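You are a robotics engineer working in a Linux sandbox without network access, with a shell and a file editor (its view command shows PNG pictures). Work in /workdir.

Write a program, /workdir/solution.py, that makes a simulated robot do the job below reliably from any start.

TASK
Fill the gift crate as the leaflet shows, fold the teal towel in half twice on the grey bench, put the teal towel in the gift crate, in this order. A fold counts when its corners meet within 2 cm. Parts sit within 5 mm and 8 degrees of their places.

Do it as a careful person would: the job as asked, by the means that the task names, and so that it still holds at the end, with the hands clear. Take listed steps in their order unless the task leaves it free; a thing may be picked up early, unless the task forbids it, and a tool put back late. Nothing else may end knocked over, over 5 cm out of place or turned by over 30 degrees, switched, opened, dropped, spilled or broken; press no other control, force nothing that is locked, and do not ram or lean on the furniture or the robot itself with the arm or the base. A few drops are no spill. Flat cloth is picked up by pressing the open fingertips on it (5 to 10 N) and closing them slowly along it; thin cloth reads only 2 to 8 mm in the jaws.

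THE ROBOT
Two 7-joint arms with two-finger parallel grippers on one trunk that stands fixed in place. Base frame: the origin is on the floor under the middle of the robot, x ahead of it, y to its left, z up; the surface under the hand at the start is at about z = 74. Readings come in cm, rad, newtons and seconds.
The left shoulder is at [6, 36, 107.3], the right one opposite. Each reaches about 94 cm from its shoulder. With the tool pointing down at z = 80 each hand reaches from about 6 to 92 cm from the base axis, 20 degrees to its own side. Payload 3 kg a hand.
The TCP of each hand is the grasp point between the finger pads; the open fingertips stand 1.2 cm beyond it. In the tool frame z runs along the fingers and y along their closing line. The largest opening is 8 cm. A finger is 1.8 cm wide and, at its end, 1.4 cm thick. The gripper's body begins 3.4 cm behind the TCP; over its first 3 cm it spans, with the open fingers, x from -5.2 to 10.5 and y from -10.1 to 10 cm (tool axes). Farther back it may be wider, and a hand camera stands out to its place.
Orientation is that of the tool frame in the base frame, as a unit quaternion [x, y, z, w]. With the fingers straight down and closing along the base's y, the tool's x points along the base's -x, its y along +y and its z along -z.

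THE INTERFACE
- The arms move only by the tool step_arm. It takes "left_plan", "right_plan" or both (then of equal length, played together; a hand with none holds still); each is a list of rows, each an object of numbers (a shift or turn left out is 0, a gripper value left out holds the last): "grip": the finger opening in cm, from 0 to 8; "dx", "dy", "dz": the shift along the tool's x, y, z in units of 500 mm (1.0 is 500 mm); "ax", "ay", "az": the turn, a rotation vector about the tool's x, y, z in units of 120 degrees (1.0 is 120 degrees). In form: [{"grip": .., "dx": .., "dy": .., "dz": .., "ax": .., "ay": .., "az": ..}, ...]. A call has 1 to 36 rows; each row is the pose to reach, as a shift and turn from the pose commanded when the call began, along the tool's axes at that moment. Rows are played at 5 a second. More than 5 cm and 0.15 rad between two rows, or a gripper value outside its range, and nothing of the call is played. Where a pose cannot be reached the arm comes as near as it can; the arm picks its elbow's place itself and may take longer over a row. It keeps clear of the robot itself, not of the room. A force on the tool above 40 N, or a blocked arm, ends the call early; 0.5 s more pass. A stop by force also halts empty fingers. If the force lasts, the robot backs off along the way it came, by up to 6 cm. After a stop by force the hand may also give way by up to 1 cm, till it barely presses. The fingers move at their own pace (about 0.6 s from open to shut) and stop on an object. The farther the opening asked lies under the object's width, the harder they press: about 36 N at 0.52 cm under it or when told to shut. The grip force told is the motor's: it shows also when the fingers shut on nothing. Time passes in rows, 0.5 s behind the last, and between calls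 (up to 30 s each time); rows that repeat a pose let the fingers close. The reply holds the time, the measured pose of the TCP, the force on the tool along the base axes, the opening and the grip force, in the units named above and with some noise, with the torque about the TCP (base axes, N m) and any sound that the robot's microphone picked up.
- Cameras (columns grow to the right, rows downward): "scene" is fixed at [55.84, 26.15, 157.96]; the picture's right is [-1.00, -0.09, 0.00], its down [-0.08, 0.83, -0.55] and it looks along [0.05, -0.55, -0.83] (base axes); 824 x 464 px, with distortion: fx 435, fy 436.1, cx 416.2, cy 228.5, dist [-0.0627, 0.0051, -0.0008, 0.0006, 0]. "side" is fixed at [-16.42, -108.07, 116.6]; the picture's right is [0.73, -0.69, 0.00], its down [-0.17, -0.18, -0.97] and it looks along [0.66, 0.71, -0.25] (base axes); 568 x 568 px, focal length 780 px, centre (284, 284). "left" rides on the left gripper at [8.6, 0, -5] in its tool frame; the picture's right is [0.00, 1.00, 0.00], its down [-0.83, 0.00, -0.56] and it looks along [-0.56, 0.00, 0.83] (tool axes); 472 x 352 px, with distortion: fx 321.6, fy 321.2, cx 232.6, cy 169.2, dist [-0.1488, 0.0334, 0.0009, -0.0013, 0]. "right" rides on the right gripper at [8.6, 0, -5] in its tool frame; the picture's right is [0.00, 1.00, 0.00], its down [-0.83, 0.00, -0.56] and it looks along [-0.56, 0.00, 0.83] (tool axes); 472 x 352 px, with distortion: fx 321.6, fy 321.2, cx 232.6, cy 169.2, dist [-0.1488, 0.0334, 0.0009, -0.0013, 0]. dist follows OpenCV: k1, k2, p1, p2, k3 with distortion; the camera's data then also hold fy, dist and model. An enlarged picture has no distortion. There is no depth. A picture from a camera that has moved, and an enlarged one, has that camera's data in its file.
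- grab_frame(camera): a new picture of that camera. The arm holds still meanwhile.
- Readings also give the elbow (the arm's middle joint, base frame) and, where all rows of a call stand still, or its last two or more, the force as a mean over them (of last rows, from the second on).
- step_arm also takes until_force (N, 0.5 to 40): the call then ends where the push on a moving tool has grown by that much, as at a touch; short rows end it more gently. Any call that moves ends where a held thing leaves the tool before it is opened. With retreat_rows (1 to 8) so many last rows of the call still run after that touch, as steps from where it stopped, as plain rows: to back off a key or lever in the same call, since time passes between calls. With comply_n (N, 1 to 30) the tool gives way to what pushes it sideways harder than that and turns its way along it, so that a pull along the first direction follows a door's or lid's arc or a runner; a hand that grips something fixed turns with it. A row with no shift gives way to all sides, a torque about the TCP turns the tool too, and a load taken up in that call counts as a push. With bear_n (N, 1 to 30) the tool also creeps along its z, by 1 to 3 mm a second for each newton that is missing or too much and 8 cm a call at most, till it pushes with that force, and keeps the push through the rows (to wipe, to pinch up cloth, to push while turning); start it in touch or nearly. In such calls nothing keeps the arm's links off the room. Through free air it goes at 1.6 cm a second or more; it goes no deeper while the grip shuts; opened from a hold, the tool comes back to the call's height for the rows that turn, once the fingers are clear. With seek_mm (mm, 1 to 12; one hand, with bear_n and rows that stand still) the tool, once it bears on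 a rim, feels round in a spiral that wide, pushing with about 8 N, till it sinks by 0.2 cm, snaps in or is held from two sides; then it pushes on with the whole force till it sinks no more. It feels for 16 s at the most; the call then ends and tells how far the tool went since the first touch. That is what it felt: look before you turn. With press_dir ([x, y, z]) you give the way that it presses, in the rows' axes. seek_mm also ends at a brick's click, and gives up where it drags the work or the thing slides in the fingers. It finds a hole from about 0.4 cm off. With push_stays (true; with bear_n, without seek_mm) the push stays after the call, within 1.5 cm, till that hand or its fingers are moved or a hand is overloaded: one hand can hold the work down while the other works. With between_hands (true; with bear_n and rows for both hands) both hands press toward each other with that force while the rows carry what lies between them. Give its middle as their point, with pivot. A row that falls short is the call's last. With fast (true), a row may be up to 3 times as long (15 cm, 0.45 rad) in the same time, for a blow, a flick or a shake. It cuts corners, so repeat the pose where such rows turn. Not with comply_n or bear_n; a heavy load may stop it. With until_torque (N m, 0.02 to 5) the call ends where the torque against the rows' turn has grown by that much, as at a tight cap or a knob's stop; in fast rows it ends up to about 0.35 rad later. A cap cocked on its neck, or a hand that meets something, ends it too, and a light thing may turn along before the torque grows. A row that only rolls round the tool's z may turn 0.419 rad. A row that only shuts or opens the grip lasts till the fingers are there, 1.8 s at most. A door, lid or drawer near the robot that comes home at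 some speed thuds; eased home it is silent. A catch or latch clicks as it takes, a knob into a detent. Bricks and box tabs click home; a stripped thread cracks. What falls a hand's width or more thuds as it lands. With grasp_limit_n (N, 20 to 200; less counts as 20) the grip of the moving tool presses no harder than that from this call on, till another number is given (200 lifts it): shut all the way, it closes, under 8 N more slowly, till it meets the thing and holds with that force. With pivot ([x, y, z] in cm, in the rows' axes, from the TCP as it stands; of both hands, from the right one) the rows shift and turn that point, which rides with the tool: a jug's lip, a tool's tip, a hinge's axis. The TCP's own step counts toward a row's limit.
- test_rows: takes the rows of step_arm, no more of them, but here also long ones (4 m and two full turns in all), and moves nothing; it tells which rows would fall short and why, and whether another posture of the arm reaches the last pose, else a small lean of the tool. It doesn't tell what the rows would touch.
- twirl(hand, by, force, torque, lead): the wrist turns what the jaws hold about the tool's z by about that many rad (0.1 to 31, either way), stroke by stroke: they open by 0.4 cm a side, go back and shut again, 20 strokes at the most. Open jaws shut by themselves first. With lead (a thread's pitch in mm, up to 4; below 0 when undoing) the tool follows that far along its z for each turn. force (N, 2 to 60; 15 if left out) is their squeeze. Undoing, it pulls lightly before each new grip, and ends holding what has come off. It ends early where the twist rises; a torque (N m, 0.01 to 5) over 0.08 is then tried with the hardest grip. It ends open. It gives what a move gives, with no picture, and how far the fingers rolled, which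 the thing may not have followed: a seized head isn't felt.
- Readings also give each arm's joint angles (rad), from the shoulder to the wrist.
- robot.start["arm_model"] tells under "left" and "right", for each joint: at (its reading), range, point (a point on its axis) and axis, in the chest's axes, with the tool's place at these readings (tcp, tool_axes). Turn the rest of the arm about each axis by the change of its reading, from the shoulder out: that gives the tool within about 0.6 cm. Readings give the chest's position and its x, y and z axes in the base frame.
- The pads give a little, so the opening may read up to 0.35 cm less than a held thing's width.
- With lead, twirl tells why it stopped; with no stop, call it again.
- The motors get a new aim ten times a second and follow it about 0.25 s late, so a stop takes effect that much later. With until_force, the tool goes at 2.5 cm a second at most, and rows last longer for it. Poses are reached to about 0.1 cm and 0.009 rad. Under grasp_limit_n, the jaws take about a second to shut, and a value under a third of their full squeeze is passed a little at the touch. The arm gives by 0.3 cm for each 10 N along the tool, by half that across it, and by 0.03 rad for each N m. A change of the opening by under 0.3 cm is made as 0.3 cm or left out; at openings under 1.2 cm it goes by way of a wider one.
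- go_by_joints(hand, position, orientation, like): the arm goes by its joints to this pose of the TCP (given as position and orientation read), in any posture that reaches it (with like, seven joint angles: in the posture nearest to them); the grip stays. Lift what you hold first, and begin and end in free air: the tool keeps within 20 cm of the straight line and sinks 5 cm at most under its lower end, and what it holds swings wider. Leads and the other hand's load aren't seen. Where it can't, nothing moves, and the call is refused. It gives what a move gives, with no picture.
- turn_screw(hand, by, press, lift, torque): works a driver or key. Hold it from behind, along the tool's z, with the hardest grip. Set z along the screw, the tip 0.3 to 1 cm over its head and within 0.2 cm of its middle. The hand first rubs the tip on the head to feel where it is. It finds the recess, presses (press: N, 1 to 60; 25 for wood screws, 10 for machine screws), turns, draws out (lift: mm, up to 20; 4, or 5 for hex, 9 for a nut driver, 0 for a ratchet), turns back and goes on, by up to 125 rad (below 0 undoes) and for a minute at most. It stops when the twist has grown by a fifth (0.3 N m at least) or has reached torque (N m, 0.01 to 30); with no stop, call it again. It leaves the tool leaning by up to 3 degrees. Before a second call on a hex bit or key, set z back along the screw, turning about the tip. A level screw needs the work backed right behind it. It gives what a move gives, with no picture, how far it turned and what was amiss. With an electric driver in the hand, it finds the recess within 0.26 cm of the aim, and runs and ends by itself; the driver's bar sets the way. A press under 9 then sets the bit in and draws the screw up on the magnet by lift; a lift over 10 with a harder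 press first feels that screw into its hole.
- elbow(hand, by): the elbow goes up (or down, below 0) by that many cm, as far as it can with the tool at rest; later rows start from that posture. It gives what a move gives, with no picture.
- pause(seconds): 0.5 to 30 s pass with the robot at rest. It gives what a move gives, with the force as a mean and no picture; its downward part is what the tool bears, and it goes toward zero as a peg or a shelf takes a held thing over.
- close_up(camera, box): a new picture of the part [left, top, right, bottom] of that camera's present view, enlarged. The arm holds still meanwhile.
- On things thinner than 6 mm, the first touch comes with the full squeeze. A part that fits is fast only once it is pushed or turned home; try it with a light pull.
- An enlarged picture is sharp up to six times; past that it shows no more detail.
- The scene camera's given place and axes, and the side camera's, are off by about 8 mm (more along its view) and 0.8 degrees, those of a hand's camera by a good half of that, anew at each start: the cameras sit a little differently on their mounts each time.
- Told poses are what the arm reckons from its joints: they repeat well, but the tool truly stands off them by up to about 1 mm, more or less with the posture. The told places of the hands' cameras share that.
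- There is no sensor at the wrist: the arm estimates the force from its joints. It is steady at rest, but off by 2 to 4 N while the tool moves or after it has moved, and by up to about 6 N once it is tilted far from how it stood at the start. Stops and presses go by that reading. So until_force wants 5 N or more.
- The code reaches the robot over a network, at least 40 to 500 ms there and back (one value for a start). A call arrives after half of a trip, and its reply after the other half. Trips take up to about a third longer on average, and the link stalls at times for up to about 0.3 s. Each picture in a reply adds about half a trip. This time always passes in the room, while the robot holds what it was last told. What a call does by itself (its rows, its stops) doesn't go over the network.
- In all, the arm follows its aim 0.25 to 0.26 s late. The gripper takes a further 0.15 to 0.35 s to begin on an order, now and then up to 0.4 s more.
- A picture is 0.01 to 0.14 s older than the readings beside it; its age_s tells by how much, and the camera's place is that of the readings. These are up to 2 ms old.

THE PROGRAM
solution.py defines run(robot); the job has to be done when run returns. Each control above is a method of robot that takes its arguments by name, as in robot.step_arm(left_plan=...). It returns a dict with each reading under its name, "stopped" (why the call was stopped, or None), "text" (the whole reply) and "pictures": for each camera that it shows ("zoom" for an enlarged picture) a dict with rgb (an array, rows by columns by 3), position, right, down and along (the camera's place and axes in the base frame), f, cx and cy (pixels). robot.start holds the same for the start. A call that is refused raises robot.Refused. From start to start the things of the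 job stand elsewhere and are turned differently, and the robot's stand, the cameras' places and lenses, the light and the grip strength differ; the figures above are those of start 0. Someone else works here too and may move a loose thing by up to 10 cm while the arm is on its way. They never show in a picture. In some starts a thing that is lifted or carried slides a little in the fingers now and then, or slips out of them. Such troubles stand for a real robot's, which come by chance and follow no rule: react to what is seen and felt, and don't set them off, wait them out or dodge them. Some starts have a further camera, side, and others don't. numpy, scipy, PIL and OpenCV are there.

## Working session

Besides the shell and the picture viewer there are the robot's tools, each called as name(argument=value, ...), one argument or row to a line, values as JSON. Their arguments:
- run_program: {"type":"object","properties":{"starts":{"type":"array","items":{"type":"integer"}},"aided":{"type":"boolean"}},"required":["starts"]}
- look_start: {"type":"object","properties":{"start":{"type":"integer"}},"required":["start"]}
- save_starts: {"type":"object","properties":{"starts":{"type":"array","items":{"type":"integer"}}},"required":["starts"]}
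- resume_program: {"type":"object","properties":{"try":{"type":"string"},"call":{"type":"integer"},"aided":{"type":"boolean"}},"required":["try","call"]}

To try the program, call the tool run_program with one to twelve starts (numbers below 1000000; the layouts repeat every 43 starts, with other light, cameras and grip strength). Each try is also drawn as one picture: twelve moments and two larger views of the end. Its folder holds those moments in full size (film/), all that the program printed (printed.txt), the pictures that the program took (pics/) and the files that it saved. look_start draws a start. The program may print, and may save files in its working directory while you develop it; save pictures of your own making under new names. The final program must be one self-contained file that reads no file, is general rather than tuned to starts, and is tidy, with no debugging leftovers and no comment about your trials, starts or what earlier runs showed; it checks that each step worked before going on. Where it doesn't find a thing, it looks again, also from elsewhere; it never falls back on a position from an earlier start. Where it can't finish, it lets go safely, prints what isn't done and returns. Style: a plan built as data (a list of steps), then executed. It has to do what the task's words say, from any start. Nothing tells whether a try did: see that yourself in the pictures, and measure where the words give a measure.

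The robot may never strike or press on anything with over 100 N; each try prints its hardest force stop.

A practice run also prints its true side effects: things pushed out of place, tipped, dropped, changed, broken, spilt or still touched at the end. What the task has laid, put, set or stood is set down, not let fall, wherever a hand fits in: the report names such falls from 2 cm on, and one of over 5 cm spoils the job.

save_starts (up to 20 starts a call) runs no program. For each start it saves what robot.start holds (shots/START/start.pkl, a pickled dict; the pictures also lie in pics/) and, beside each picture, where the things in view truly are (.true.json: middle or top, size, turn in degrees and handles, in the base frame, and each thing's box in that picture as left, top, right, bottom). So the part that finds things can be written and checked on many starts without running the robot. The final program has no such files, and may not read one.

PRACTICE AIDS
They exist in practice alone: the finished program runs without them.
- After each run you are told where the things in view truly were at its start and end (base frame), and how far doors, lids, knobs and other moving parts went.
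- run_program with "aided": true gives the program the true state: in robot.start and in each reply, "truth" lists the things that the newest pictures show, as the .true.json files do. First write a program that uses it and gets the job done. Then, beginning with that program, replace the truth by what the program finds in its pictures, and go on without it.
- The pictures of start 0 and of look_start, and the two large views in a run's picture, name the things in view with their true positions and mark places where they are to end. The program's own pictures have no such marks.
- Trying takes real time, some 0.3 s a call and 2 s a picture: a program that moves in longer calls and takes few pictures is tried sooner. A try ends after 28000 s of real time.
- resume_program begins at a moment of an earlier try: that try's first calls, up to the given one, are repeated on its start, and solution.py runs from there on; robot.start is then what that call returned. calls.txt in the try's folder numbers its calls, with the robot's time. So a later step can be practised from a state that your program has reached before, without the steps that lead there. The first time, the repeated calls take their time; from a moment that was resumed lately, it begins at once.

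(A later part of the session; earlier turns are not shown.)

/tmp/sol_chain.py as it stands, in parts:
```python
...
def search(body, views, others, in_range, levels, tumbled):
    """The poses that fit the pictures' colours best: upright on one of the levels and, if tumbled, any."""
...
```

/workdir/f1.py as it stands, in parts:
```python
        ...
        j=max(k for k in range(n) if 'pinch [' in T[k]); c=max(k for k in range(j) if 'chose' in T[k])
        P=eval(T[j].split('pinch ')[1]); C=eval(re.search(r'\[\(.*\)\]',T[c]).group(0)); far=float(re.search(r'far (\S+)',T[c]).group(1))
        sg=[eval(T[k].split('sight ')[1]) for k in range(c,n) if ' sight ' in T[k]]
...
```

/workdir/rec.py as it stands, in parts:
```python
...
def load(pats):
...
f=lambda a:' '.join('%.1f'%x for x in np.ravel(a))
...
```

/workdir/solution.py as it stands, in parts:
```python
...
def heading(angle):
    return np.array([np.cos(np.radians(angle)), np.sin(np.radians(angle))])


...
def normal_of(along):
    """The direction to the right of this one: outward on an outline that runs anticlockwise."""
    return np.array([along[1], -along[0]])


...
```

run_program(
  starts=[46,47,48,50,52,53,57,60,61,64,66,71],
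  aided=true,
)

```text
start 46: the program ran to its end; ended at 1784 s after 945 calls; force stops 0; side effects: none; picture: runs/072_start46/film.png
truly, at the start (base frame, cm): gift crate middle [60.0, -24.7, 76.5], turned -87.0 degrees; small shampoo bottle middle [62.9, -47.7, 78.8], turned -90.0 degrees; small body wash bottle middle [68.6, -44.5, 78.8], turned -90.0 degrees; small lotion bottle middle [62.9, -41.3, 78.8], turned -90.0 degrees; hand cream jar middle [46.2, -41.8, 76.6], turned -90.0 degrees; guest soap carton middle [57.2, -44.5, 77.5], turned -90.0 degrees; lip balm middle [51.3, -53.0, 77.3], turned 103.0 degrees; scent roller middle [52.0, -40.3, 78.4], turned -90.0 degrees; nail brush carton middle [52.0, -47.0, 77.0], turned -90.0 degrees; gift card middle [73.9, -44.5, 78.9], turned -90.0 degrees; teal towel middle [53.1, 9.6, 76.1], its own corners [[46.1, 5.9, 75.2], [50.8, 12.8, 74.2], [46.1, 13.9, 74.3], [65.5, 2.1, 74.3]], 24% lying open; grey bench top [78.5, -38.5, 74.0], turned -90.0 degrees; gift crate top [53.5, -25.0, 74.6], turned -87.0 degrees; toiletries holder middle [59.0, -44.5, 75.7], turned -90.0 degrees
truly, at the end (base frame, cm): gift crate middle [60.0, -24.7, 76.5], turned -87.0 degrees; small shampoo bottle middle [62.9, -47.7, 78.8], turned -90.0 degrees; small body wash bottle middle [68.6, -44.5, 78.8], turned -90.0 degrees; small lotion bottle middle [62.9, -41.3, 78.8], turned -90.0 degrees; hand cream jar middle [46.2, -41.8, 76.6], turned -90.0 degrees; guest soap carton middle [57.2, -44.5, 77.5], turned -90.0 degrees; lip balm middle [51.3, -53.0, 77.3], turned 103.0 degrees; scent roller middle [52.0, -40.3, 78.4], turned -90.0 degrees; nail brush carton middle [52.0, -47.0, 77.0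], turned -90.0 degrees; gift card middle [73.9, -44.5, 78.9], turned -90.0 degrees; teal towel middle [52.3, 4.2, 75.3], its own corners [[58.7, 11.4, 74.8], [58.9, 12.2, 75.4], [58.8, 11.6, 76.6], [59.5, 10.6, 74.3]], 26% lying open; grey bench top [78.5, -38.5, 74.0], turned -90.0 degrees; gift crate top [53.5, -25.0, 74.6], turned -87.0 degrees; toiletries holder middle [59.0, -44.5, 75.7], turned -90.0 degrees
Stopped: the towel's corners lie 1.8 cm apart. Not done: check that its corners meet; put the towel in the crate; check that it lies inside; check that its corners still meet

start 47: the program ran to its end; ended at 1517 s after 797 calls; force stops 0; side effects: none; picture: runs/072_start47/film.png
truly, at the start (base frame, cm): gift crate middle [65.6, -15.5, 76.5], turned -89.0 degrees; small shampoo bottle middle [67.9, -37.7, 78.8], turned -90.0 degrees; small body wash bottle middle [73.6, -34.5, 78.8], turned -90.0 degrees; small lotion bottle middle [67.9, -31.3, 78.8], turned -90.0 degrees; hand cream jar middle [51.2, -31.8, 76.6], turned -90.0 degrees; guest soap carton middle [62.2, -34.5, 77.5], turned -90.0 degrees; lip balm middle [61.7, -43.1, 77.3], turned 137.0 degrees; scent roller middle [57.0, -30.3, 78.4], turned -90.0 degrees; nail brush carton middle [57.0, -37.0, 77.0], turned -90.0 degrees; gift card middle [78.9, -34.5, 78.9], turned -90.0 degrees; teal towel middle [62.9, 13.9, 76.4], its own corners [[55.1, 8.0, 74.6], [60.6, 17.4, 74.3], [56.6, 14.3, 74.3], [72.8, 8.2, 74.3]], 21% lying open; grey bench top [83.5, -28.5, 74.0], turned -90.0 degrees; gift crate top [59.1, -15.6, 74.6], turned -89.0 degrees; toiletries holder middle [64.1, -34.5, 75.7], turned -90.0 degrees
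truly, at the end (base frame, cm): gift crate middle [65.6, -15.5, 76.5], turned -89.0 degrees; small shampoo bottle middle [67.9, -37.7, 78.8], turned -90.0 degrees; small body wash bottle middle [73.6, -34.5, 78.8], turned -90.0 degrees; small lotion bottle middle [67.9, -31.3, 78.8], turned -90.0 degrees; hand cream jar middle [51.2, -31.8, 76.6], turned -90.0 degrees; guest soap carton middle [62.2, -34.5, 77.5], turned -90.0 degrees; lip balm middle [61.7, -43.1, 77.3], turned 137.0 degrees; scent roller middle [57.0, -30.3, 78.4], turned -90.0 degrees; nail brush carton middle [57.0, -37.0, 77.0], turned -90.0 degrees; gift card middle [78.9, -34.5, 78.9], turned -90.0 degrees; teal towel middle [58.5, 12.6, 75.2], its own corners [[52.8, 20.0, 74.3], [51.5, 19.1, 75.9], [51.6, 20.5, 75.4], [52.4, 20.0, 74.9]], 27% lying open; gift crate top [59.1, -15.6, 74.6], turned -89.0 degrees
Stopped: forced. Not done: check that its corners meet; put the towel in the crate; check that it lies inside; check that its corners still meet

start 48: the program ran to its end; ended at 1083 s after 592 calls; force stops 0; side effects: none; picture: runs/072_start48/film.png
truly, at the start (base frame, cm): gift crate middle [70.1, -20.6, 76.5], turned -91.0 degrees; small shampoo bottle middle [72.8, -43.4, 78.8], turned -91.0 degrees; small body wash bottle middle [78.5, -40.2, 78.8], turned -91.0 degrees; small lotion bottle middle [72.9, -37.0, 78.8], turned -91.0 degrees; hand cream jar middle [56.2, -37.3, 76.6], turned -91.0 degrees; guest soap carton middle [67.1, -40.1, 77.5], turned -91.0 degrees; lip balm middle [56.1, -44.0, 77.7], turned -91.0 degrees; scent roller middle [62.0, -35.8, 78.4], turned -91.0 degrees; nail brush carton middle [61.9, -42.5, 77.0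], turned -91.0 degrees; gift card middle [83.8, -40.3, 78.9], turned -91.0 degrees; teal towel middle [67.3, 7.5, 76.1], its own corners [[61.4, 3.4, 76.0], [64.8, 10.5, 74.2], [59.9, 9.2, 74.5], [79.4, -0.2, 74.4]], 23% lying open; grey bench top [88.5, -33.5, 74.0], turned -90.0 degrees; gift crate top [63.6, -20.5, 74.6], turned -91.0 degrees
truly, at the end (base frame, cm): gift crate middle [70.1, -20.6, 76.5], turned -91.0 degrees; small shampoo bottle middle [72.8, -43.4, 78.8], turned -91.0 degrees; small body wash bottle middle [78.5, -40.2, 78.8], turned -91.0 degrees; small lotion bottle middle [72.9, -37.0, 78.8], turned -91.0 degrees; hand cream jar middle [56.2, -37.3, 76.6], turned -91.0 degrees; guest soap carton middle [67.1, -40.1, 77.5], turned -91.0 degrees; lip balm middle [56.1, -44.0, 77.7], turned -91.0 degrees; scent roller middle [62.0, -35.8, 78.4], turned -91.0 degrees; nail brush carton middle [61.9, -42.5, 77.0], turned -91.0 degrees; gift card middle [83.8, -40.3, 78.9], turned -91.0 degrees; teal towel middle [64.7, -19.6, 76.0], its own corners [[72.4, -13.3, 76.2], [71.4, -13.4, 77.1], [72.6, -13.4, 74.9], [72.4, -13.1, 75.5]], 26% lying open; grey bench top [88.5, -33.5, 74.0], turned -90.0 degrees; gift crate top [63.6, -20.5, 74.6], turned -91.0 degrees

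start 50: the program ran to its end; ended at 756 s after 434 calls; force stops 0; side effects: none; picture: runs/072_start50/film.png
truly, at the start (base frame, cm): gift crate middle [70.0, -25.0, 76.5], turned -92.0 degrees; small shampoo bottle middle [72.9, -47.7, 78.8], turned -90.0 degrees; small body wash bottle middle [78.6, -44.5, 78.8], turned -90.0 degrees; small lotion bottle middle [72.9, -41.3, 78.8], turned -90.0 degrees; hand cream jar middle [56.2, -41.8, 76.6], turned -90.0 degrees; guest soap carton middle [67.2, -44.5, 77.5], turned -90.0 degrees; lip balm middle [52.2, -49.6, 77.3], turned -171.0 degrees; scent roller middle [62.0, -40.3, 78.4], turned -90.0 degrees; nail brush carton middle [62.0, -47.0, 77.0], turned -90.0 degrees; gift card middle [83.9, -44.5, 78.9], turned -90.0 degrees; teal towel middle [70.4, 2.7, 76.3], its own corners [[63.2, 0.7, 77.1], [69.1, 7.5, 74.2], [63.1, 5.3, 74.3], [78.6, -8.0, 74.3]], 23% lying open; gift crate top [63.5, -24.8, 74.6], turned -92.0 degrees; toiletries holder middle [69.1, -44.5, 75.7], turned -90.0 degrees
truly, at the end (base frame, cm): gift crate middle [70.0, -25.0, 76.5], turned -92.0 degrees; small shampoo bottle middle [72.9, -47.7, 78.8], turned -90.0 degrees; small body wash bottle middle [78.6, -44.5, 78.8], turned -90.0 degrees; small lotion bottle middle [72.9, -41.3, 78.8], turned -90.0 degrees; hand cream jar middle [56.2, -41.8, 76.6], turned -90.0 degrees; guest soap carton middle [67.2, -44.5, 77.5], turned -90.0 degrees; lip balm middle [52.2, -49.6, 77.3], turned -171.0 degrees; scent roller middle [62.0, -40.3, 78.4], turned -90.0 degrees; nail brush carton middle [62.0, -47.0, 77.0], turned -90.0 degrees; gift card middle [83.9, -44.5, 78.9], turned -90.0 degrees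; teal towel middle [64.2, -23.8, 75.9], its own corners [[72.6, -17.6, 74.9], [71.9, -18.5, 76.5], [70.8, -17.3, 76.5], [72.2, -17.2, 75.5]], 26% lying open; gift crate top [63.5, -24.8, 74.6], turned -92.0 degrees

start 52: the program ran to its end; ended at 1668 s after 858 calls; force stops 0; side effects: none; picture: runs/072_start52/film.png
truly, at the start (base frame, cm): gift crate middle [70.6, -18.8, 76.5], turned -92.0 degrees; small shampoo bottle middle [72.9, -42.7, 78.8], turned -90.0 degrees; small body wash bottle middle [78.6, -39.5, 78.8], turned -90.0 degrees; small lotion bottle middle [72.9, -36.3, 78.8], turned -90.0 degrees; hand cream jar middle [56.2, -36.8, 76.6], turned -90.0 degrees; guest soap carton middle [67.2, -39.5, 77.5], turned -90.0 degrees; lip balm middle [51.1, -36.8, 77.3], turned 114.0 degrees; scent roller middle [62.0, -35.3, 78.4], turned -90.0 degrees; nail brush carton middle [62.0, -42.0, 77.0], turned -90.0 degrees; gift card middle [83.9, -39.5, 78.9], turned -90.0 degrees; teal towel middle [69.2, 9.8, 76.2], its own corners [[62.9, 6.6, 75.8], [67.6, 13.0, 74.2], [61.8, 13.6, 74.3], [81.2, 1.5, 74.4]], 24% lying open; grey bench top [88.5, -33.5, 74.0], turned -90.0 degrees; gift crate top [64.1, -18.6, 74.6], turned -92.0 degrees; toiletries holder middle [69.0, -39.5, 75.7], turned -90.0 degrees
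truly, at the end (base frame, cm): gift crate middle [70.6, -18.8, 76.5], turned -92.0 degrees; small shampoo bottle middle [72.9, -42.7, 78.8], turned -90.0 degrees; small body wash bottle middle [78.6, -39.5, 78.8], turned -90.0 degrees; small lotion bottle middle [72.9, -36.3, 78.8], turned -90.0 degrees; hand cream jar middle [56.2, -36.8, 76.6], turned -90.0 degrees; guest soap carton middle [67.2, -39.5, 77.5], turned -90.0 degrees; lip balm middle [51.1, -36.8, 77.3], turned 114.0 degrees; scent roller middle [62.0, -35.3, 78.4], turned -90.0 degrees; nail brush carton middle [62.0, -42.0, 77.0], turned -90.0 degrees; gift card middle [83.9, -39.5, 78.9], turned -90.0 degrees; teal towel middle [64.7, 5.9, 75.2], its own corners [[58.7, 14.4, 75.7], [58.3, 13.5, 74.8], [58.4, 13.1, 74.3], [58.9, 13.4, 76.6]], 26% lying open; gift crate top [64.1, -18.6, 74.6], turned -92.0 degrees
Stopped: the folded towel cannot be taken where it lies. Not done: put the towel in the crate; check that it lies inside; check that its corners still meet

start 53: the program ran to its end; ended at 1443 s after 780 calls; force stops 0; side effects: none; picture: runs/072_start53/film.png
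truly, at the start (base frame, cm): gift crate middle [49.7, -18.5, 76.5], turned -99.0 degrees; small shampoo bottle middle [52.9, -42.7, 78.8], turned -90.0 degrees; small body wash bottle middle [58.6, -39.5, 78.8], turned -90.0 degrees; small lotion bottle middle [52.9, -36.3, 78.8], turned -90.0 degrees; hand cream jar middle [36.2, -36.8, 76.6], turned -90.0 degrees; guest soap carton middle [47.2, -39.5, 77.5], turned -90.0 degrees; lip balm middle [31.6, -48.4, 77.3], turned -62.0 degrees; scent roller middle [42.0, -35.3, 78.4], turned -90.0 degrees; nail brush carton middle [40.3, -48.2, 76.6], turned -8.0 degrees; gift card middle [63.9, -39.5, 78.9], turned -90.0 degrees; teal towel middle [49.9, 8.8, 76.1], its own corners [[44.7, 3.6, 75.8], [47.1, 11.7, 74.2], [42.4, 9.8, 74.3], [62.4, 1.9, 74.4]], 24% lying open; grey bench top [68.5, -33.5, 74.0], turned -90.0 degrees; gift crate top [43.2, -17.5, 74.6], turned -99.0 degrees; toiletries holder middle [49.1, -39.5, 75.7], turned -90.0 degrees; gift set leaflet middle [84.9, -22.5, 87.3], turned -75.0 degrees
truly, at the end (base frame, cm): gift crate middle [49.7, -18.5, 76.5], turned -99.0 degrees; small shampoo bottle middle [52.9, -42.7, 78.8], turned -90.0 degrees; small body wash bottle middle [58.6, -39.5, 78.8], turned -90.0 degrees; small lotion bottle middle [52.9, -36.3, 78.8], turned -90.0 degrees; hand cream jar middle [36.2, -36.8, 76.6], turned -90.0 degrees; guest soap carton middle [47.2, -39.5, 77.5], turned -90.0 degrees; lip balm middle [31.6, -48.4, 77.3], turned -62.0 degrees; scent roller middle [42.0, -35.3, 78.4], turned -90.0 degrees; nail brush carton middle [40.3, -48.2, 76.6], turned -8.0 degrees; gift card middle [63.9, -39.5, 78.9], turned -90.0 degrees; teal towel middle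 [47.7, 11.2, 75.3], its own corners [[55.6, 16.6, 74.8], [55.8, 18.2, 75.4], [55.0, 17.7, 76.9], [55.5, 16.0, 74.3]], 27% lying open; grey bench top [68.5, -33.5, 74.0], turned -90.0 degrees; gift crate top [43.2, -17.5, 74.6], turned -99.0 degrees; toiletries holder middle [49.1, -39.5, 75.7], turned -90.0 degrees
Stopped: the towel's corners lie 2.4 cm apart. Not done: check that its corners meet; put the towel in the crate; check that it lies inside; check that its corners still meet

start 57: the program ran to its end; ended at 1151 s after 604 calls; force stops 0; side effects: none; picture: runs/072_start57/film.png
truly, at the start (base frame, cm): gift crate middle [55.7, -24.9, 76.5], turned -89.0 degrees; small shampoo bottle middle [57.9, -47.7, 78.8], turned -90.0 degrees; small body wash bottle middle [63.6, -44.5, 78.8], turned -90.0 degrees; small lotion bottle middle [57.9, -41.3, 78.8], turned -90.0 degrees; hand cream jar middle [41.2, -41.8, 76.6], turned -90.0 degrees; guest soap carton middle [52.2, -44.5, 77.5], turned -90.0 degrees; lip balm middle [51.5, -51.4, 77.3], turned 20.0 degrees; scent roller middle [47.0, -40.3, 78.4], turned -90.0 degrees; nail brush carton middle [45.1, -52.5, 76.6], turned 14.0 degrees; gift card middle [68.9, -44.5, 78.9], turned -90.0 degrees; teal towel middle [53.1, 4.5, 76.2], its own corners [[48.6, -1.0, 76.1], [50.1, 7.2, 74.2], [47.0, 2.6, 74.4], [66.6, -0.5, 74.3]], 24% lying open; grey bench top [73.5, -38.5, 74.0], turned -90.0 degrees; gift crate top [49.2, -25.0, 74.6], turned -89.0 degrees; toiletries holder middle [54.1, -44.5, 75.7], turned -90.0 degrees
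truly, at the end (base frame, cm): gift crate middle [55.7, -24.9, 76.5], turned -89.0 degrees; small shampoo bottle middle [57.9, -47.7, 78.8], turned -90.0 degrees; small body wash bottle middle [63.6, -44.5, 78.8], turned -90.0 degrees; small lotion bottle middle [57.9, -41.3, 78.8], turned -90.0 degrees; hand cream jar middle [41.2, -41.8, 76.6], turned -90.0 degrees; guest soap carton middle [52.2, -44.5, 77.5], turned -90.0 degrees; lip balm middle [51.5, -51.4, 77.3], turned 20.0 degrees; scent roller middle [47.0, -40.3, 78.4], turned -90.0 degrees; nail brush carton middle [45.1, -52.5, 76.6], turned 14.0 degrees; gift card middle [68.9, -44.5, 78.9], turned -90.0 degrees; teal towel middle [50.1, -23.9, 75.9], its own corners [[58.0, -17.4, 76.1], [57.4, -17.9, 76.9], [57.9, -17.8, 74.9], [57.8, -17.4, 75.5]], 26% lying open; grey bench top [73.5, -38.5, 74.0], turned -90.0 degrees; gift crate top [49.2, -25.0, 74.6], turned -89.0 degrees; toiletries holder middle [54.1, -44.5, 75.7], turned -90.0 degrees

start 60: the program ran to its end; ended at 2221 s after 1188 calls; force stops 0; side effects: none; picture: runs/072_start60/film.png
truly, at the start (base frame, cm): gift crate middle [74.8, -19.1, 76.5], turned -87.0 degrees; small shampoo bottle middle [77.9, -42.7, 78.8], turned -90.0 degrees; small body wash bottle middle [83.6, -39.5, 78.8], turned -90.0 degrees; small lotion bottle middle [77.9, -36.3, 78.8], turned -90.0 degrees; hand cream jar middle [61.2, -36.8, 76.6], turned -90.0 degrees; guest soap carton middle [72.2, -39.5, 77.5], turned -90.0 degrees; lip balm middle [65.3, -47.8, 77.3], turned 84.0 degrees; scent roller middle [67.0, -35.3, 78.4], turned -90.0 degrees; nail brush carton middle [60.0, -48.1, 76.6], turned -160.0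 degrees; gift card middle [88.9, -39.5, 78.9], turned -90.0 degrees; teal towel middle [75.3, 7.6, 76.2], its own corners [[68.3, 5.6, 76.4], [74.4, 11.8, 74.2], [67.7, 9.8, 74.3], [85.5, -2.9, 74.3]], 24% lying open; gift crate top [68.4, -19.5, 74.6], turned -87.0 degrees; toiletries holder middle [74.0, -39.5, 75.7], turned -90.0 degrees
truly, at the end (base frame, cm): gift crate middle [75.2, -20.4, 76.5], turned -84.0 degrees; small shampoo bottle middle [77.9, -42.7, 78.8], turned -90.0 degrees; small body wash bottle middle [83.6, -39.5, 78.8], turned -90.0 degrees; small lotion bottle middle [77.9, -36.3, 78.8], turned -90.0 degrees; hand cream jar middle [61.2, -36.8, 76.6], turned -90.0 degrees; guest soap carton middle [72.2, -39.5, 77.5], turned -90.0 degrees; lip balm middle [65.3, -47.8, 77.3], turned 84.0 degrees; scent roller middle [67.0, -35.3, 78.4], turned -90.0 degrees; nail brush carton middle [60.0, -48.1, 76.6], turned -160.0 degrees; gift card middle [88.9, -39.5, 78.9], turned -90.0 degrees; teal towel middle [73.0, 11.1, 74.3], its own corners [[58.0, 25.9, 74.3], [87.3, 25.8, 74.3], [88.2, -3.5, 74.5], [58.4, -3.2, 74.3]], 100% lying open; gift crate top [68.7, -21.1, 74.6], turned -84.0 degrees
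Stopped: the towel does not come flat. Not done: spread the towel; fold the towel in half; fold it in half again; push the towel to the crate's side; check that its corners meet; put the towel in the crate; check that it lies inside; check that its corners still meet

start 61: the program ran to its end; ended at 1399 s after 754 calls; force stops 0; side effects: none; picture: runs/072_start61/film.png
truly, at the start (base frame, cm): gift crate middle [59.4, -19.9, 76.5], turned -88.0 degrees; small shampoo bottle middle [62.9, -42.7, 78.8], turned -90.0 degrees; small body wash bottle middle [68.6, -39.5, 78.8], turned -90.0 degrees; small lotion bottle middle [75.9, -47.5, 78.4], turned -56.0 degrees; hand cream jar middle [46.2, -36.8, 76.6], turned -90.0 degrees; guest soap carton middle [57.2, -39.5, 77.5], turned -90.0 degrees; lip balm middle [44.0, -51.4, 77.3], turned 8.0 degrees; scent roller middle [52.0, -35.3, 78.4], turned -90.0 degrees; nail brush carton middle [52.0, -42.0, 77.0], turned -90.0 degrees; gift card middle [73.9, -39.5, 78.9], turned -90.0 degrees; teal towel middle [62.4, 16.8, 76.4], its own corners [[56.5, 12.6, 75.8], [60.6, 19.8, 74.3], [55.7, 22.8, 76.8], [74.5, 9.1, 74.5]], 23% lying open; grey bench top [78.5, -33.5, 74.0], turned -90.0 degrees; gift crate top [52.9, -20.2, 74.6], turned -88.0 degrees; toiletries holder middle [59.1, -39.5, 75.7], turned -90.0 degrees
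truly, at the end (base frame, cm): gift crate middle [59.4, -19.9, 76.5], turned -88.0 degrees; small shampoo bottle middle [62.9, -42.7, 78.8], turned -90.0 degrees; small body wash bottle middle [68.6, -39.5, 78.8], turned -90.0 degrees; small lotion bottle middle [75.9, -47.5, 78.4], turned -56.0 degrees; hand cream jar middle [46.2, -36.8, 76.6], turned -90.0 degrees; guest soap carton middle [57.2, -39.5, 77.5], turned -90.0 degrees; lip balm middle [44.0, -51.4, 77.3], turned 8.0 degrees; scent roller middle [52.0, -35.3, 78.4], turned -90.0 degrees; nail brush carton middle [52.0, -42.0, 77.0], turned -90.0 degrees; gift card middle [73.9, -39.5, 78.9], turned -90.0 degrees; teal towel middle [53.2, -19.9, 76.0], its own corners [[59.8, -13.5, 74.9], [60.3, -13.2, 77.6], [60.6, -12.2, 76.7], [59.8, -13.2, 75.5]], 26% lying open; gift crate top [52.9, -20.2, 74.6], turned -88.0 degrees; toiletries holder middle [59.1, -39.5, 75.7], turned -90.0 degrees

start 64: the program ran to its end; ended at 1758 s after 929 calls; force stops 0; side effects: none; picture: runs/072_start64/film.png
truly, at the start (base frame, cm): gift crate middle [55.2, -5.1, 76.5], turned -87.0 degrees; small shampoo bottle middle [57.9, -27.7, 78.8], turned -90.0 degrees; small body wash bottle middle [63.6, -24.5, 78.8], turned -90.0 degrees; small lotion bottle middle [57.9, -21.3, 78.8], turned -90.0 degrees; hand cream jar middle [41.2, -21.8, 76.6], turned -90.0 degrees; guest soap carton middle [52.2, -24.5, 77.5], turned -90.0 degrees; lip balm middle [41.2, -28.5, 77.7], turned -90.0 degrees; scent roller middle [47.0, -20.3, 78.4], turned -90.0 degrees; nail brush carton middle [47.0, -27.0, 77.0], turned -90.0 degrees; gift card middle [68.9, -24.5, 78.9], turned -90.0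 degrees; teal towel middle [51.1, 26.4, 76.1], its own corners [[48.2, 15.6, 74.4], [48.9, 29.5, 74.2], [44.3, 30.4, 74.9], [60.8, 17.0, 74.3]], 25% lying open; grey bench top [73.5, -18.5, 74.0], turned -90.0 degrees; gift crate top [48.7, -5.4, 74.6], turned -87.0 degrees; toiletries holder middle [54.1, -24.5, 75.7], turned -90.0 degrees; gift set leaflet middle [87.4, -6.5, 87.3], turned -85.0 degrees
truly, at the end (base frame, cm): gift crate middle [55.2, -5.1, 76.5], turned -87.0 degrees; small shampoo bottle middle [57.9, -27.7, 78.8], turned -90.0 degrees; small body wash bottle middle [63.6, -24.5, 78.8], turned -90.0 degrees; small lotion bottle middle [57.9, -21.3, 78.8], turned -90.0 degrees; hand cream jar middle [41.2, -21.8, 76.6], turned -90.0 degrees; guest soap carton middle [52.2, -24.5, 77.5], turned -90.0 degrees; lip balm middle [41.2, -28.5, 77.7], turned -90.0 degrees; scent roller middle [47.0, -20.3, 78.4], turned -90.0 degrees; nail brush carton middle [47.0, -27.0, 77.0], turned -90.0 degrees; gift card middle [68.9, -24.5, 78.9], turned -90.0 degrees; teal towel middle [49.3, -5.1, 75.9], its own corners [[56.5, 0.7, 74.9], [56.4, 1.4, 77.5], [57.1, 1.2, 76.3], [56.5, 1.9, 75.7]], 26% lying open; gift crate top [48.7, -5.4, 74.6], turned -87.0 degrees

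start 66: the program ran to its end; ended at 1132 s after 628 calls; force stops 0; side effects: none; picture: runs/072_start66/film.png
truly, at the start (base frame, cm): gift crate middle [53.2, -18.8, 76.5], turned 94.0 degrees; small shampoo bottle middle [52.9, -42.7, 78.8], turned -90.0 degrees; small body wash bottle middle [58.6, -39.5, 78.8], turned -90.0 degrees; small lotion bottle middle [52.9, -36.3, 78.8], turned -90.0 degrees; hand cream jar middle [36.2, -36.8, 76.6], turned -90.0 degrees; guest soap carton middle [47.2, -39.5, 77.5], turned -90.0 degrees; lip balm middle [43.5, -47.5, 77.3], turned -144.0 degrees; scent roller middle [42.0, -35.3, 78.4], turned -90.0 degrees; nail brush carton middle [42.0, -42.0, 77.0], turned -90.0 degrees; gift card middle [63.9, -39.5, 78.9], turned -90.0 degrees; teal towel middle [53.3, 12.1, 76.2], its own corners [[46.5, 9.5, 77.3], [52.4, 16.5, 74.2], [45.9, 14.2, 74.3], [61.2, 1.0, 74.3]], 24% lying open; grey bench top [68.5, -33.5, 74.0], turned -90.0 degrees; gift crate top [59.7, -18.4, 74.6], turned 94.0 degrees; toiletries holder middle [49.0, -39.5, 75.7], turned -90.0 degrees; gift set leaflet middle [83.9, -27.5, 87.3], turned -89.0 degrees
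truly, at the end (base frame, cm): gift crate middle [53.2, -18.8, 76.5], turned 94.0 degrees; small shampoo bottle middle [52.9, -42.7, 78.8], turned -90.0 degrees; small body wash bottle middle [58.6, -39.5, 78.8], turned -90.0 degrees; small lotion bottle middle [52.9, -36.3, 78.8], turned -90.0 degrees; hand cream jar middle [36.2, -36.8, 76.6], turned -90.0 degrees; guest soap carton middle [47.2, -39.5, 77.5], turned -90.0 degrees; lip balm middle [43.5, -47.5, 77.3], turned -144.0 degrees; scent roller middle [42.0, -35.3, 78.4], turned -90.0 degrees; nail brush carton middle [42.0, -42.0, 77.0], turned -90.0 degrees; gift card middle [63.9, -39.5, 78.9], turned -90.0 degrees; teal towel middle [57.8, 9.5, 75.3], its own corners [[50.3, 15.5, 76.0], [49.9, 16.2, 75.3], [50.3, 15.3, 74.9], [49.7, 14.4, 74.5]], 27% lying open; grey bench top [68.5, -33.5, 74.0], turned -90.0 degrees; gift crate top [59.7, -18.4, 74.6], turned 94.0 degrees; toiletries holder middle [49.0, -39.5, 75.7], turned -90.0 degrees
Stopped: the towel's corners lie 2.0 cm apart. Not done: check that its corners meet; put the towel in the crate; check that it lies inside; check that its corners still meet

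start 71: the program ran to its end; ended at 1922 s after 846 calls; force stops 0; side effects: none; picture: runs/072_start71/film.png
truly, at the start (base frame, cm): gift crate middle [70.1, -24.3, 76.5], turned -86.0 degrees; small shampoo bottle middle [72.9, -47.7, 78.8], turned -90.0 degrees; small body wash bottle middle [78.6, -44.5, 78.8], turned -90.0 degrees; small lotion bottle middle [72.9, -41.3, 78.8], turned -90.0 degrees; hand cream jar middle [56.2, -41.8, 76.6], turned -90.0 degrees; guest soap carton middle [67.2, -44.5, 77.5], turned -90.0 degrees; lip balm middle [66.3, -51.6, 77.3], turned 179.0 degrees; scent roller middle [62.0, -40.3, 78.4], turned -90.0 degrees; nail brush carton middle [62.0, -47.0, 77.0], turned -90.0 degrees; gift card middle [83.9, -44.5, 78.9], turned -90.0 degrees; teal towel middle [70.8, 10.5, 76.1], its own corners [[64.0, 8.7, 76.5], [69.7, 14.9, 74.3], [62.9, 13.8, 74.3], [78.9, -0.8, 74.3]], 24% lying open; gift crate top [63.6, -24.7, 74.6], turned -86.0 degrees
truly, at the end (base frame, cm): gift crate middle [70.1, -24.3, 76.5], turned -86.0 degrees; small shampoo bottle middle [72.9, -47.7, 78.8], turned -90.0 degrees; small body wash bottle middle [78.6, -44.5, 78.8], turned -90.0 degrees; small lotion bottle middle [72.9, -41.3, 78.8], turned -90.0 degrees; hand cream jar middle [56.2, -41.8, 76.6], turned -90.0 degrees; guest soap carton middle [67.2, -44.5, 77.5], turned -90.0 degrees; lip balm middle [66.3, -51.6, 77.3], turned 179.0 degrees; scent roller middle [62.0, -40.3, 78.4], turned -90.0 degrees; nail brush carton middle [62.0, -47.0, 77.0], turned -90.0 degrees; gift card middle [83.9, -44.5, 78.9], turned -90.0 degrees; teal towel middle [61.3, 4.6, 75.5], its own corners [[65.6, 10.0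, 74.3], [66.8, 11.5, 75.8], [68.1, 11.9, 76.4], [68.5, 11.6, 77.0]], 26% lying open; gift crate top [63.6, -24.7, 74.6], turned -86.0 degrees
Stopped: the towel's corners lie 2.2 cm apart. Not done: check that its corners meet; put the towel in the crate; check that it lies inside; check that its corners still meet
```

```bash
cd /workdir; for d in runs/072*; do echo "== $(basename $d)"; grep -e 'R F1' -e 'R F2' -e 'R CR' -e SPREAD -e SPOILED -e FORCED -e hung -e 'stretch' -e 'PUT DOWN' $d/trace.txt | cut -d' ' -f2- | awk '/^R F1/{printf "F1(%.1f,%.1f|%.1f,%.1f) ",$3,$4,$5,$6} /^R F2/{printf "%.1f ",$3} /^R CR/{printf "C%.1f ",$3} /SPREAD/{printf "[est %.1f/%.1f] ",$3,$5} /SPOILED/{printf "X%s\n   ",($0~/apart/?"":substr($0,8,45))} /FORCED/{printf "forced\n   "} /hung/{printf "H "} /stretch/{printf "L "} /PUT/{printf "P "}'; echo; done
```

```text
== 072_start46
L L F1(-0.9,1.0|0.1,1.2) 2.1 1.9 1.9 [est 2.0/1.9] X
   H H L L L L L F1(0.8,0.4|0.5,0.6) 2.0 1.9 1.9 [est 1.9/1.9] X
   H H L L L L L L L L F1(-0.8,0.9|0.1,1.1) 1.9 1.7 1.7 [est 1.8/1.7] X
   
== 072_start47
L L F1(0.5,0.7|1.0,1.2) 2.4 L 2.4 2.4 [est 3.0/2.4] X
   H H H P H H L L L L L L L F1(0.2,0.8|0.5,1.3) 1.6 1.4 1.4 [est 1.9/1.4] X
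   H L L F1(0.2,0.1|0.1,0.6) 1.2 1.6 1.6 [est 1.6/1.6] forced
   
== 072_start48
L P L L L L F1(0.4,0.3|1.0,0.8) 1.3 1.4 1.4 [est 1.4/1.4] forced
   H H L L F1(-0.4,1.0|1.4,1.3) 1.6 1.6 1.6 [est 1.4/1.6] 1.6 C1.2 C1.2 [est 1.2/1.2] 
== 072_start50
L L F1(-0.8,0.7|0.8,1.6) 1.3 1.1 1.1 [est 1.4/1.1] forced
   H H L L F1(-0.5,0.5|-0.5,1.6) 1.4 1.4 1.4 [est 1.4/1.4] 1.4 C1.8 C1.8 [est 1.3/1.8] 
== 072_start52
L L L L F1(0.1,0.5|0.0,1.2) 2.4 1.9 1.9 [est 2.5/1.9] X
   H H L L F1(0.1,1.1|0.4,1.7) 1.3 1.2 1.2 [est 1.1/1.2] forced
   H H L L L L L L F1(0.2,0.4|1.2,1.0) 1.5 1.3 1.3 [est 1.4/1.3] 1.3 X the folded towel cannot be taken where it li
   
== 072_start53
L L F1(-0.2,0.5|0.2,1.1) 1.1 1.0 1.0 [est 1.3/1.0] forced
   H H L L L L L L F1(0.2,0.4|0.0,1.2) 1.6 1.7 1.7 [est 1.8/1.7] X
   H H L P L F1(0.1,0.7|1.1,1.3) 2.2 2.2 2.2 [est 2.4/2.2] X
   
== 072_start57
L L F1(-0.8,-0.0|-0.2,1.5) 0.7 0.6 0.6 [est 0.5/0.6] 0.6 C1.4 C1.4 [est 0.9/1.4] forced
   H H L L L L L L F1(-0.1,0.6|0.6,1.4) 0.9 0.9 0.9 [est 1.1/0.9] 0.9 C0.8 C0.8 [est 1.1/0.8] 
== 072_start60
L L L L F1(-0.7,0.3|0.9,1.6) 1.6 1.4 1.4 [est 1.5/1.4] forced
   H H L L L L L F1(-0.2,0.9|1.3,1.2) 2.0 1.9 1.9 [est 1.7/1.9] 1.9 X the folded towel cannot be taken where it li
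   H H L L L L L L L L L L H L L 
== 072_start61
L L L L F1(-0.2,1.0|0.5,1.5) 1.4 1.4 1.4 [est 1.5/1.4] forced
   H H L L L F1(0.7,0.5|0.4,1.2) 1.8 1.8 1.8 [est 1.9/1.8] X
   H H H L L F1(-0.1,0.6|0.7,0.9) 1.7 1.7 1.7 [est 1.7/1.7] 1.7 C1.5 C1.5 [est 1.6/1.5] 
== 072_start64
L L L F1(0.1,0.2|-0.3,0.5) 1.3 1.3 1.3 [est 1.5/1.3] forced
   H L L L L L F1(0.8,0.7|1.9,1.5) 3.1 3.1 3.1 [est 6.6/3.1] X
   H L L P L L L F1(-0.4,1.0|0.6,1.6) 1.1 1.1 1.1 [est 1.4/1.1] 1.1 C1.2 C1.2 [est 1.0/1.2] 
== 072_start66
L L F1(-1.1,0.1|0.2,0.8) 1.3 1.4 1.4 [est 1.6/1.4] forced
   H H L L L L F1(1.1,0.4|1.6,0.5) 2.1 2.1 2.1 [est 2.6/2.1] X
   H H L F1(-0.7,0.8|0.1,1.0) 1.7 1.8 1.8 [est 2.0/1.8] X
   
== 072_start71
L L L L L F1(-0.8,-1.6|0.6,1.6) 3.5 3.2 3.2 [est 1.9/3.2] X
   H H L L L L F1(-0.8,1.0|1.7,-0.6) 4.5 4.5 4.5 [est 3.2/4.5] X
   H H L L L F1(1.5,1.1|-1.0,0.6) 3.3 3.3 3.3 [est 2.2/3.3] X
   
```

```bash
cd /workdir && cat > all2.py <<'E'
"""every fold attempt: F1, pinch, first F2"""
import sys,glob,re,numpy as np
from rec import f
def attempts(*pats):
    out=[]
    for d in sorted(sum([glob.glob('runs/%s*'%p) for p in pats],[])):
        T=open(d+'/trace.txt').read().split('\n'); k=0
        for n,l in enumerate(T):
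            if ' R F1' not in l: continue
            m=next((j for j in range(n+1,len(T)) if ' R F2' in T[j] or ' R F1' in T[j]),None)
            if m is None or ' R F1' in T[m]: continue
            g=lambda s:np.array([float(x) for x in s.split()[3:]]); seg=T[n:m]
            r=dict(name=d[6:8]+'_'+d.split('start')[1]+'abcde'[k],F1=g(l),F2=g(T[m]),seg=seg,pre=T[max(j for j in range(n) if 'see L1' in T[j]):n],dir=d); k+=1
            for t in ('s0','s1','s2','s3','s4'): r[t]=g([s for s in seg if ' R '+t in s][-1])
            out.append(r)
    return out
if __name__=='__main__':
  for r in attempts(*sys.argv[1:]):
    c=re.sub(r"[][(),']",'',[s for s in r['seg'] if 'chose' in s][-1]).split(); x=r['F2']; dr=[s.split()[-1] for s in r['seg'] if 'drift' in s]
    print(r['name'],'F1',f(r['F1'][:4]),'|',c[4],c[5],'dg'+c[-1],'w%.2f'%r['s1'][10],'dr',dr[-1],'| h%.1f a'%x[0],f(x[1:7:2]),'l',f(x[2:7:2]),'z',f(x[-2:]))
E
python all2.py 072; grep -h -B1 -A1 stretch runs/072_start47/trace.txt | sed -n 6,12p | cut -c1-250
```

```text
72_46a F1 -0.9 1.0 0.1 1.2 | 91 l dg0 w0.76 dr 0.33 | h2.1 a 1.0 1.8 1.0 l -0.9 -1.1 -0.8 z 1.3 2.2
72_46b F1 0.8 0.4 0.5 0.6 | 91 l dg0 w0.80 dr -0.65 | h2.0 a 0.4 0.8 -0.2 l 1.0 1.8 0.7 z 1.6 2.5
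72_46c F1 -0.8 0.9 0.1 1.1 | 88 l dg0 w0.80 dr 0.28 | h1.9 a 0.9 1.8 1.2 l -0.7 -0.6 -0.7 z 1.4 2.7
72_47a F1 0.5 0.7 1.0 1.2 | -91 l dg0 w0.92 dr 0.62 | h2.4 a 0.7 0.4 -0.5 l 0.9 1.2 -1.0 z 2.1 2.9
72_47b F1 0.2 0.8 0.5 1.3 | 95 l dg0 w0.79 dr -0.62 | h1.6 a 0.8 0.9 -0.3 l 0.3 0.6 -0.4 z 1.3 2.9
72_47c F1 0.2 0.1 0.1 0.6 | -86 l dg0 w0.76 dr 0.55 | h1.2 a 0.1 0.7 -0.4 l 0.3 1.0 0.8 z 1.4 2.0
72_48a F1 0.4 0.3 1.0 0.8 | 90 l dg0 w0.80 dr -0.20 | h1.3 a 0.2 1.0 0.0 l 0.4 0.1 -0.7 z 1.6 2.4
72_48b F1 -0.4 1.0 1.4 1.3 | 84 l dg0 w0.80 dr -0.37 | h1.6 a 1.0 1.1 0.7 l -0.4 -0.8 -1.4 z 1.6 3.0
72_50a F1 -0.8 0.7 0.8 1.6 | 92 l dg0 w0.85 dr -0.60 | h1.3 a 0.9 1.1 0.7 l -0.2 -0.1 -1.1 z 1.9 2.6
72_50b F1 -0.5 0.5 -0.5 1.6 | 92 l dg0 w1.15 dr 0.23 | h1.4 a 0.5 0.2 -0.6 l -0.5 -1.4 -0.3 z 1.9 1.9
72_52a F1 0.1 0.5 0.0 1.2 | -92 l dg0 w0.61 dr 1.07 | h2.4 a 0.5 0.4 -1.7 l 0.3 1.1 0.1 z 1.5 3.5
72_52b F1 0.1 1.1 0.4 1.7 | -87 l dg0 w0.87 dr 0.00 | h1.3 a 1.1 0.8 0.9 l 0.5 1.0 0.6 z 1.5 2.7
72_52c F1 0.2 0.4 1.2 1.0 | -88 l dg0 w1.03 dr 0.00 | h1.5 a 0.5 1.5 0.8 l 0.1 -0.2 -0.9 z 1.8 2.7
72_53a F1 -0.2 0.5 0.2 1.1 | 90 l dg0 w0.82 dr -0.27 | h1.1 a 0.5 1.1 0.3 l -0.2 -0.0 -0.0 z 1.4 2.3
72_53b F1 0.2 0.4 0.0 1.2 | 86 l dg0 w0.96 dr -0.47 | h1.6 a 0.4 1.4 0.2 l 0.2 0.7 0.6 z 1.6 2.5
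72_53c F1 0.1 0.7 1.1 1.3 | 79 l dg0 w0.84 dr -0.37 | h2.2 a 0.7 2.2 1.8 l 0.1 0.0 -0.7 z 1.4 2.9
72_57a F1 -0.8 -0.0 -0.2 1.5 | 94 l dg0 w0.81 dr -0.22 | h0.7 a 0.1 0.4 0.2 l -0.7 -0.5 -0.2 z 1.5 2.2
72_57b F1 -0.1 0.6 0.6 1.4 | 81 l dg0 w0.82 dr -0.22 | h0.9 a 0.7 0.9 0.5 l -0.1 -0.0 -0.5 z 1.5 2.6
72_60a F1 -0.7 0.3 0.9 1.6 | -90 l dg0 w0.65 dr 0.17 | h1.6 a 0.4 0.5 -1.1 l -0.7 -0.9 -0.6 z 1.8 2.0
72_60b F1 -0.2 0.9 1.3 1.2 | -90 l dg0 w0.51 dr 0.62 | h2.0 a 1.0 0.3 -1.0 l -0.2 0.3 -0.5 z 1.5 2.1
72_61a F1 -0.2 1.0 0.5 1.5 | 96 l dg0 w0.84 dr -0.17 | h1.4 a 1.0 1.4 0.8 l -0.1 0.0 -0.6 z 1.3 2.2
72_61b F1 0.7 0.5 0.4 1.2 | 88 l dg0 w0.75 dr -0.72 | h1.8 a 0.5 0.8 -0.0 l 1.1 1.6 0.9 z 1.1 2.5
72_61c F1 -0.1 0.6 0.7 0.9 | 90 l dg0 w0.81 dr -0.62 | h1.7 a 0.6 1.5 0.6 l 0.1 0.8 0.3 z 1.8 2.9
72_64a F1 0.1 0.2 -0.3 0.5 | 83 l dg0 w0.89 dr -0.12 | h1.3 a 0.3 1.3 0.3 l 0.2 -0.2 0.1 z 1.9 2.6
72_64b F1 0.8 0.7 1.9 1.5 | 86 l dg0 w0.70 dr 0.08 | h3.1 a 0.9 0.7 -0.3 l 0.8 0.6 -2.1 z 1.6 2.9
72_64c F1 -0.4 1.0 0.6 1.6 | 84 l dg0 w0.72 dr -0.37 | h1.1 a 1.0 1.0 1.1 l -0.1 0.1 -0.4 z 1.8 3.0
72_66a F1 -1.1 0.1 0.2 0.8 | 91 l dg0 w0.75 dr -0.12 | h1.3 a 0.3 0.7 -0.6 l -1.0 -0.3 -0.4 z 1.8 2.5
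72_66b F1 1.1 0.4 1.6 0.5 | 180 l dg0 w0.72 dr 0.13 | h2.1 a 0.4 1.3 0.1 l 1.0 1.1 -0.7 z 1.4 2.5
72_66c F1 -0.7 0.8 0.1 1.0 | -91 l dg0 w0.69 dr -0.18 | h1.7 a 0.8 1.6 0.9 l -0.8 -0.5 -0.7 z 1.4 2.0
72_71a F1 -0.8 -1.6 0.6 1.6 | -93 l dg0 w0.73 dr 1.07 | h3.5 a -1.7 0.2 -3.0 l -0.6 1.7 0.2 z 2.7 3.4
72_71b F1 -0.8 1.0 1.7 -0.6 | 88 l dg0 w0.78 dr 0.00 | h4.5 a 1.0 1.8 -1.7 l -0.7 -0.3 -3.1 z 1.5 3.0
72_71c F1 1.5 1.1 -1.0 0.6 | 88 l dg0 w0.83 dr -1.12 | h3.3 a 1.4 1.8 1.4 l 1.3 2.6 3.0 z 2.4 2.9
110|226 stretch 24.8 24.1
129|258 see L1 area 859 [29.83 30.03] gap 1.1 open 1.0 top 74.9 LOG 21
--
189|363 R F2 2.38 0.72 0.88 0.43 1.19 -0.52 -0.99 0.3 1.0 2.1 2.9
189|363   cannot right hand would fall short: row 5 (row 5: the arm is stretched; short by 1.1 cm and 0.07 rad; another posture of the arm reaches 
189|363 chose 0.1 shove [('l', -1, 0, 0, 267)] 
--
```

```bash
cd /workdir && cat > reg3.py <<'E'
from all2 import *
A=[r for r in attempts('070','071','072') if '_71' not in r['name']]
X=[]
for r in A:
    c=re.sub(r"[][(),']",'',[s for s in r['seg'] if 'chose' in s][-1]).split(); far=float(c[4]); far1=float(re.search(r'far (\S+)',[s for s in r['pre'] if 'chose' in s][-1]).group(1))
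    sg=np.sign(np.sin(np.radians(far1-far)))  # +1 if open side is left of far
    dr=float([s.split()[-1] for s in r['seg'] if 'drift' in s][-1])*sg
    sights=[eval(s.split('sight ')[1])[0] for s in r['seg'] if ' sight ' in s]
    P=[r['s%d'%i][:8].reshape(4,2) for i in range(5)]; x=r['F2']; a=x[1:7:2]; l=x[2:7:2]
    X.append([(l[1]+l[2]-l[0])/2,(a[1]+a[2]-a[0])/2,l[1]-l[2],a[1]-a[2],dr,*(P[2][0]-P[0][0]),*(P[4][0]-P[2][0]),r['s1'][10],sights[-1] if len(sights)>1 else 0,*r['F1'][:4],far>0,(P[1][2:,1]-P[0][2:,1]).mean()])
X=np.array(X,float); N='ylat yalong l34 a34 drift d02a d02l d24a d24l w sight e1a e1l e2a e2l left pinchl'.split()
print(len(X)); print('     ',' '.join('%6s'%n for n in N)); print('mean ',' '.join('%6.2f'%v for v in X.mean(0))); print('sd   ',' '.join('%6.2f'%v for v in X.std(0)))
C=np.corrcoef(X.T)
for i in range(5): print('%-6s'%N[i][:5],' '.join('%6.2f'%v for v in C[i]))
def fit(y,names):
    M=np.c_[np.ones(len(X)),X[:,[N.index(n) for n in names]]]; b=np.linalg.lstsq(M,X[:,N.index(y)],rcond=None)[0]; print(y,'=',' '.join('%.2f %s'%t for t in zip(b,['']+names)),'sd %.2f'%(X[:,N.index(y)]-M@b).std())
fit('ylat',['drift']); fit('ylat',['drift','d02l']); fit('ylat',['drift','e1a','e2a']); fit('ylat',['drift','d02l','e1a','e2a','left']); fit('drift',['d02l','e1a']); fit('yalong',['w','left','sight','d24a']); fit('yalong',['left']);fit('l34',['e2a']); fit('a34',['e2l','e1l','w'])
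E
python reg3.py
```

```text
53
        ylat yalong    l34    a34  drift   d02a   d02l   d24a   d24l      w  sight    e1a    e1l    e2a    e2l   left pinchl
mean    0.03   0.30   0.62   0.82   0.41  -0.48   0.04   0.55   0.06   0.80  -0.43   0.06   0.44   0.57   1.09   0.60  -1.05
sd      0.55   0.54   0.74   0.49   0.33   0.13   0.07   0.28   0.15   0.11   0.22   0.54   0.35   0.62   0.34   0.49   0.34
ylat     1.00  -0.05  -0.26  -0.06   0.57  -0.14  -0.06   0.25  -0.42  -0.02   0.05   0.33  -0.40  -0.33  -0.24  -0.20   0.19
yalon   -0.05   1.00  -0.08  -0.54  -0.29   0.11  -0.13  -0.19  -0.20   0.23   0.27  -0.15   0.15   0.12  -0.17   0.31   0.12
l34     -0.26  -0.08   1.00  -0.08   0.26   0.24  -0.16   0.06   0.03  -0.10  -0.12   0.50   0.24   0.80   0.08   0.00  -0.22
a34     -0.06  -0.54  -0.08   1.00   0.06   0.07   0.15   0.19   0.05  -0.24  -0.04   0.07  -0.23  -0.28  -0.36  -0.13  -0.37
drift    0.57  -0.29   0.26   0.06   1.00  -0.36   0.20   0.14  -0.13  -0.20  -0.18   0.42  -0.32   0.10  -0.08  -0.22  -0.17
ylat = -0.35  0.94 drift sd 0.45
ylat = -0.32  1.00 drift -1.40 d02l sd 0.44
ylat = -0.07  0.82 drift 0.31 e1a -0.44 e2a sd 0.37
ylat = -0.05  0.93 drift -1.92 d02l 0.29 e1a -0.48 e2a 0.05 left sd 0.34
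drift = 0.35  1.00 d02l 0.26 e1a sd 0.29
yalong = -0.04  0.58 w 0.29 left 0.21 sight -0.38 d24a sd 0.49
yalong = 0.09  0.35 left sd 0.51
l34 = 0.08  0.96 e2a sd 0.45
a34 = 2.25  -0.48 e2l -0.07 e1l -1.09 w sd 0.44
```

```bash
cd /workdir && cat >> reg3.py <<'E'
import pickle,cv2
from solution import unit,heading,normal_of
W=[];cache={}
for r in A:
    if r['dir'] not in cache: cache={r['dir']:pickle.load(open(r['dir']+'/log.pkl','rb'))}
    T=open(r['dir']+'/trace.txt').read().split('\n'); n=T.index(r['seg'][0]); i=int(T[n-1].split('LOG')[1]); o=cache[r['dir']][i]['outline']
    far=float([s for s in r['seg'] if 'chose' in s][-1].split('far')[1].split()[0]); u=heading(far); q=np.c_[o@u,o@normal_of(u)]; lo,hi=q[:,0].min(),q[:,0].max()
    W.append([np.ptp(q[(q[:,0]>a)&(q[:,0]<b),1]) for a,b in ((hi-4.5,hi-2),(lo+2,lo+4.5))]+[hi-lo])
W=np.array(W); X=np.c_[X,W,W[:,0]-W[:,1],X[:,0]-X[:,4]]; N+=['W1','W2','len','dW','y0']
print('W',W.mean(0),W.std(0)); fit('y0',[]); fit('y0',['dW']); fit('y0',['W1','W2']); fit('y0',['dW','left']); fit('W2',['e2a']); fit('yalong',['len','left']); fit('yalong',['e2l','e1l','left'])
P=np.array([np.r_[0,0,r['F2'][1:7]].reshape(4,2) for r in A])
def H(P): return np.linalg.norm(P[:,:,None]-P[:,None],axis=3).max((1,2))
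def show(t,P): h=H(P); print(t,'mean %.2f >1.6: %d >1.8: %d >2: %d'%(h.mean(),(h>1.6).sum(),(h>1.8).sum(),(h>2).sum()))
show('now',P); Q=P.copy(); Q[:,2:,1]+=(.35-X[:,4])[:,None]; show('const drift',Q)
Q[:,2:,1]-=(.5*X[:,N.index('dW')])[:,None]; Q[:,2:,1]-=(Q[:,2:,1].mean(1)-Q[:,1,1]/2).mean(); show('tube',Q)
Q[:,2:,0]-=.2; show('beyond',Q); Q[:,2,1]-=.25; Q[:,3,1]+=.25; show('e2a',Q)
E
python reg3.py | tail -13
```

```text
W [14.64 14.69 30.41] [0.18 0.24 0.17]
y0 = -0.38  sd 0.45
y0 = -0.35  0.59 dW sd 0.41
y0 = -1.46  0.64 W1 -0.56 W2 sd 0.41
y0 = -0.23  0.68 dW -0.19 left sd 0.40
W2 = 14.54  0.27 e2a sd 0.18
yalong = 0.96  -0.03 len 0.35 left sd 0.51
yalong = 0.53  -0.54 e2l 0.36 e1l 0.32 left sd 0.49
now mean 1.63 >1.6: 26 >1.8: 16 >2: 11
const drift mean 1.57 >1.6: 22 >1.8: 12 >2: 9
tube mean 1.56 >1.6: 19 >1.8: 12 >2: 9
beyond mean 1.51 >1.6: 17 >1.8: 11 >2: 10
e2a mean 1.42 >1.6: 15 >1.8: 11 >2: 6
```

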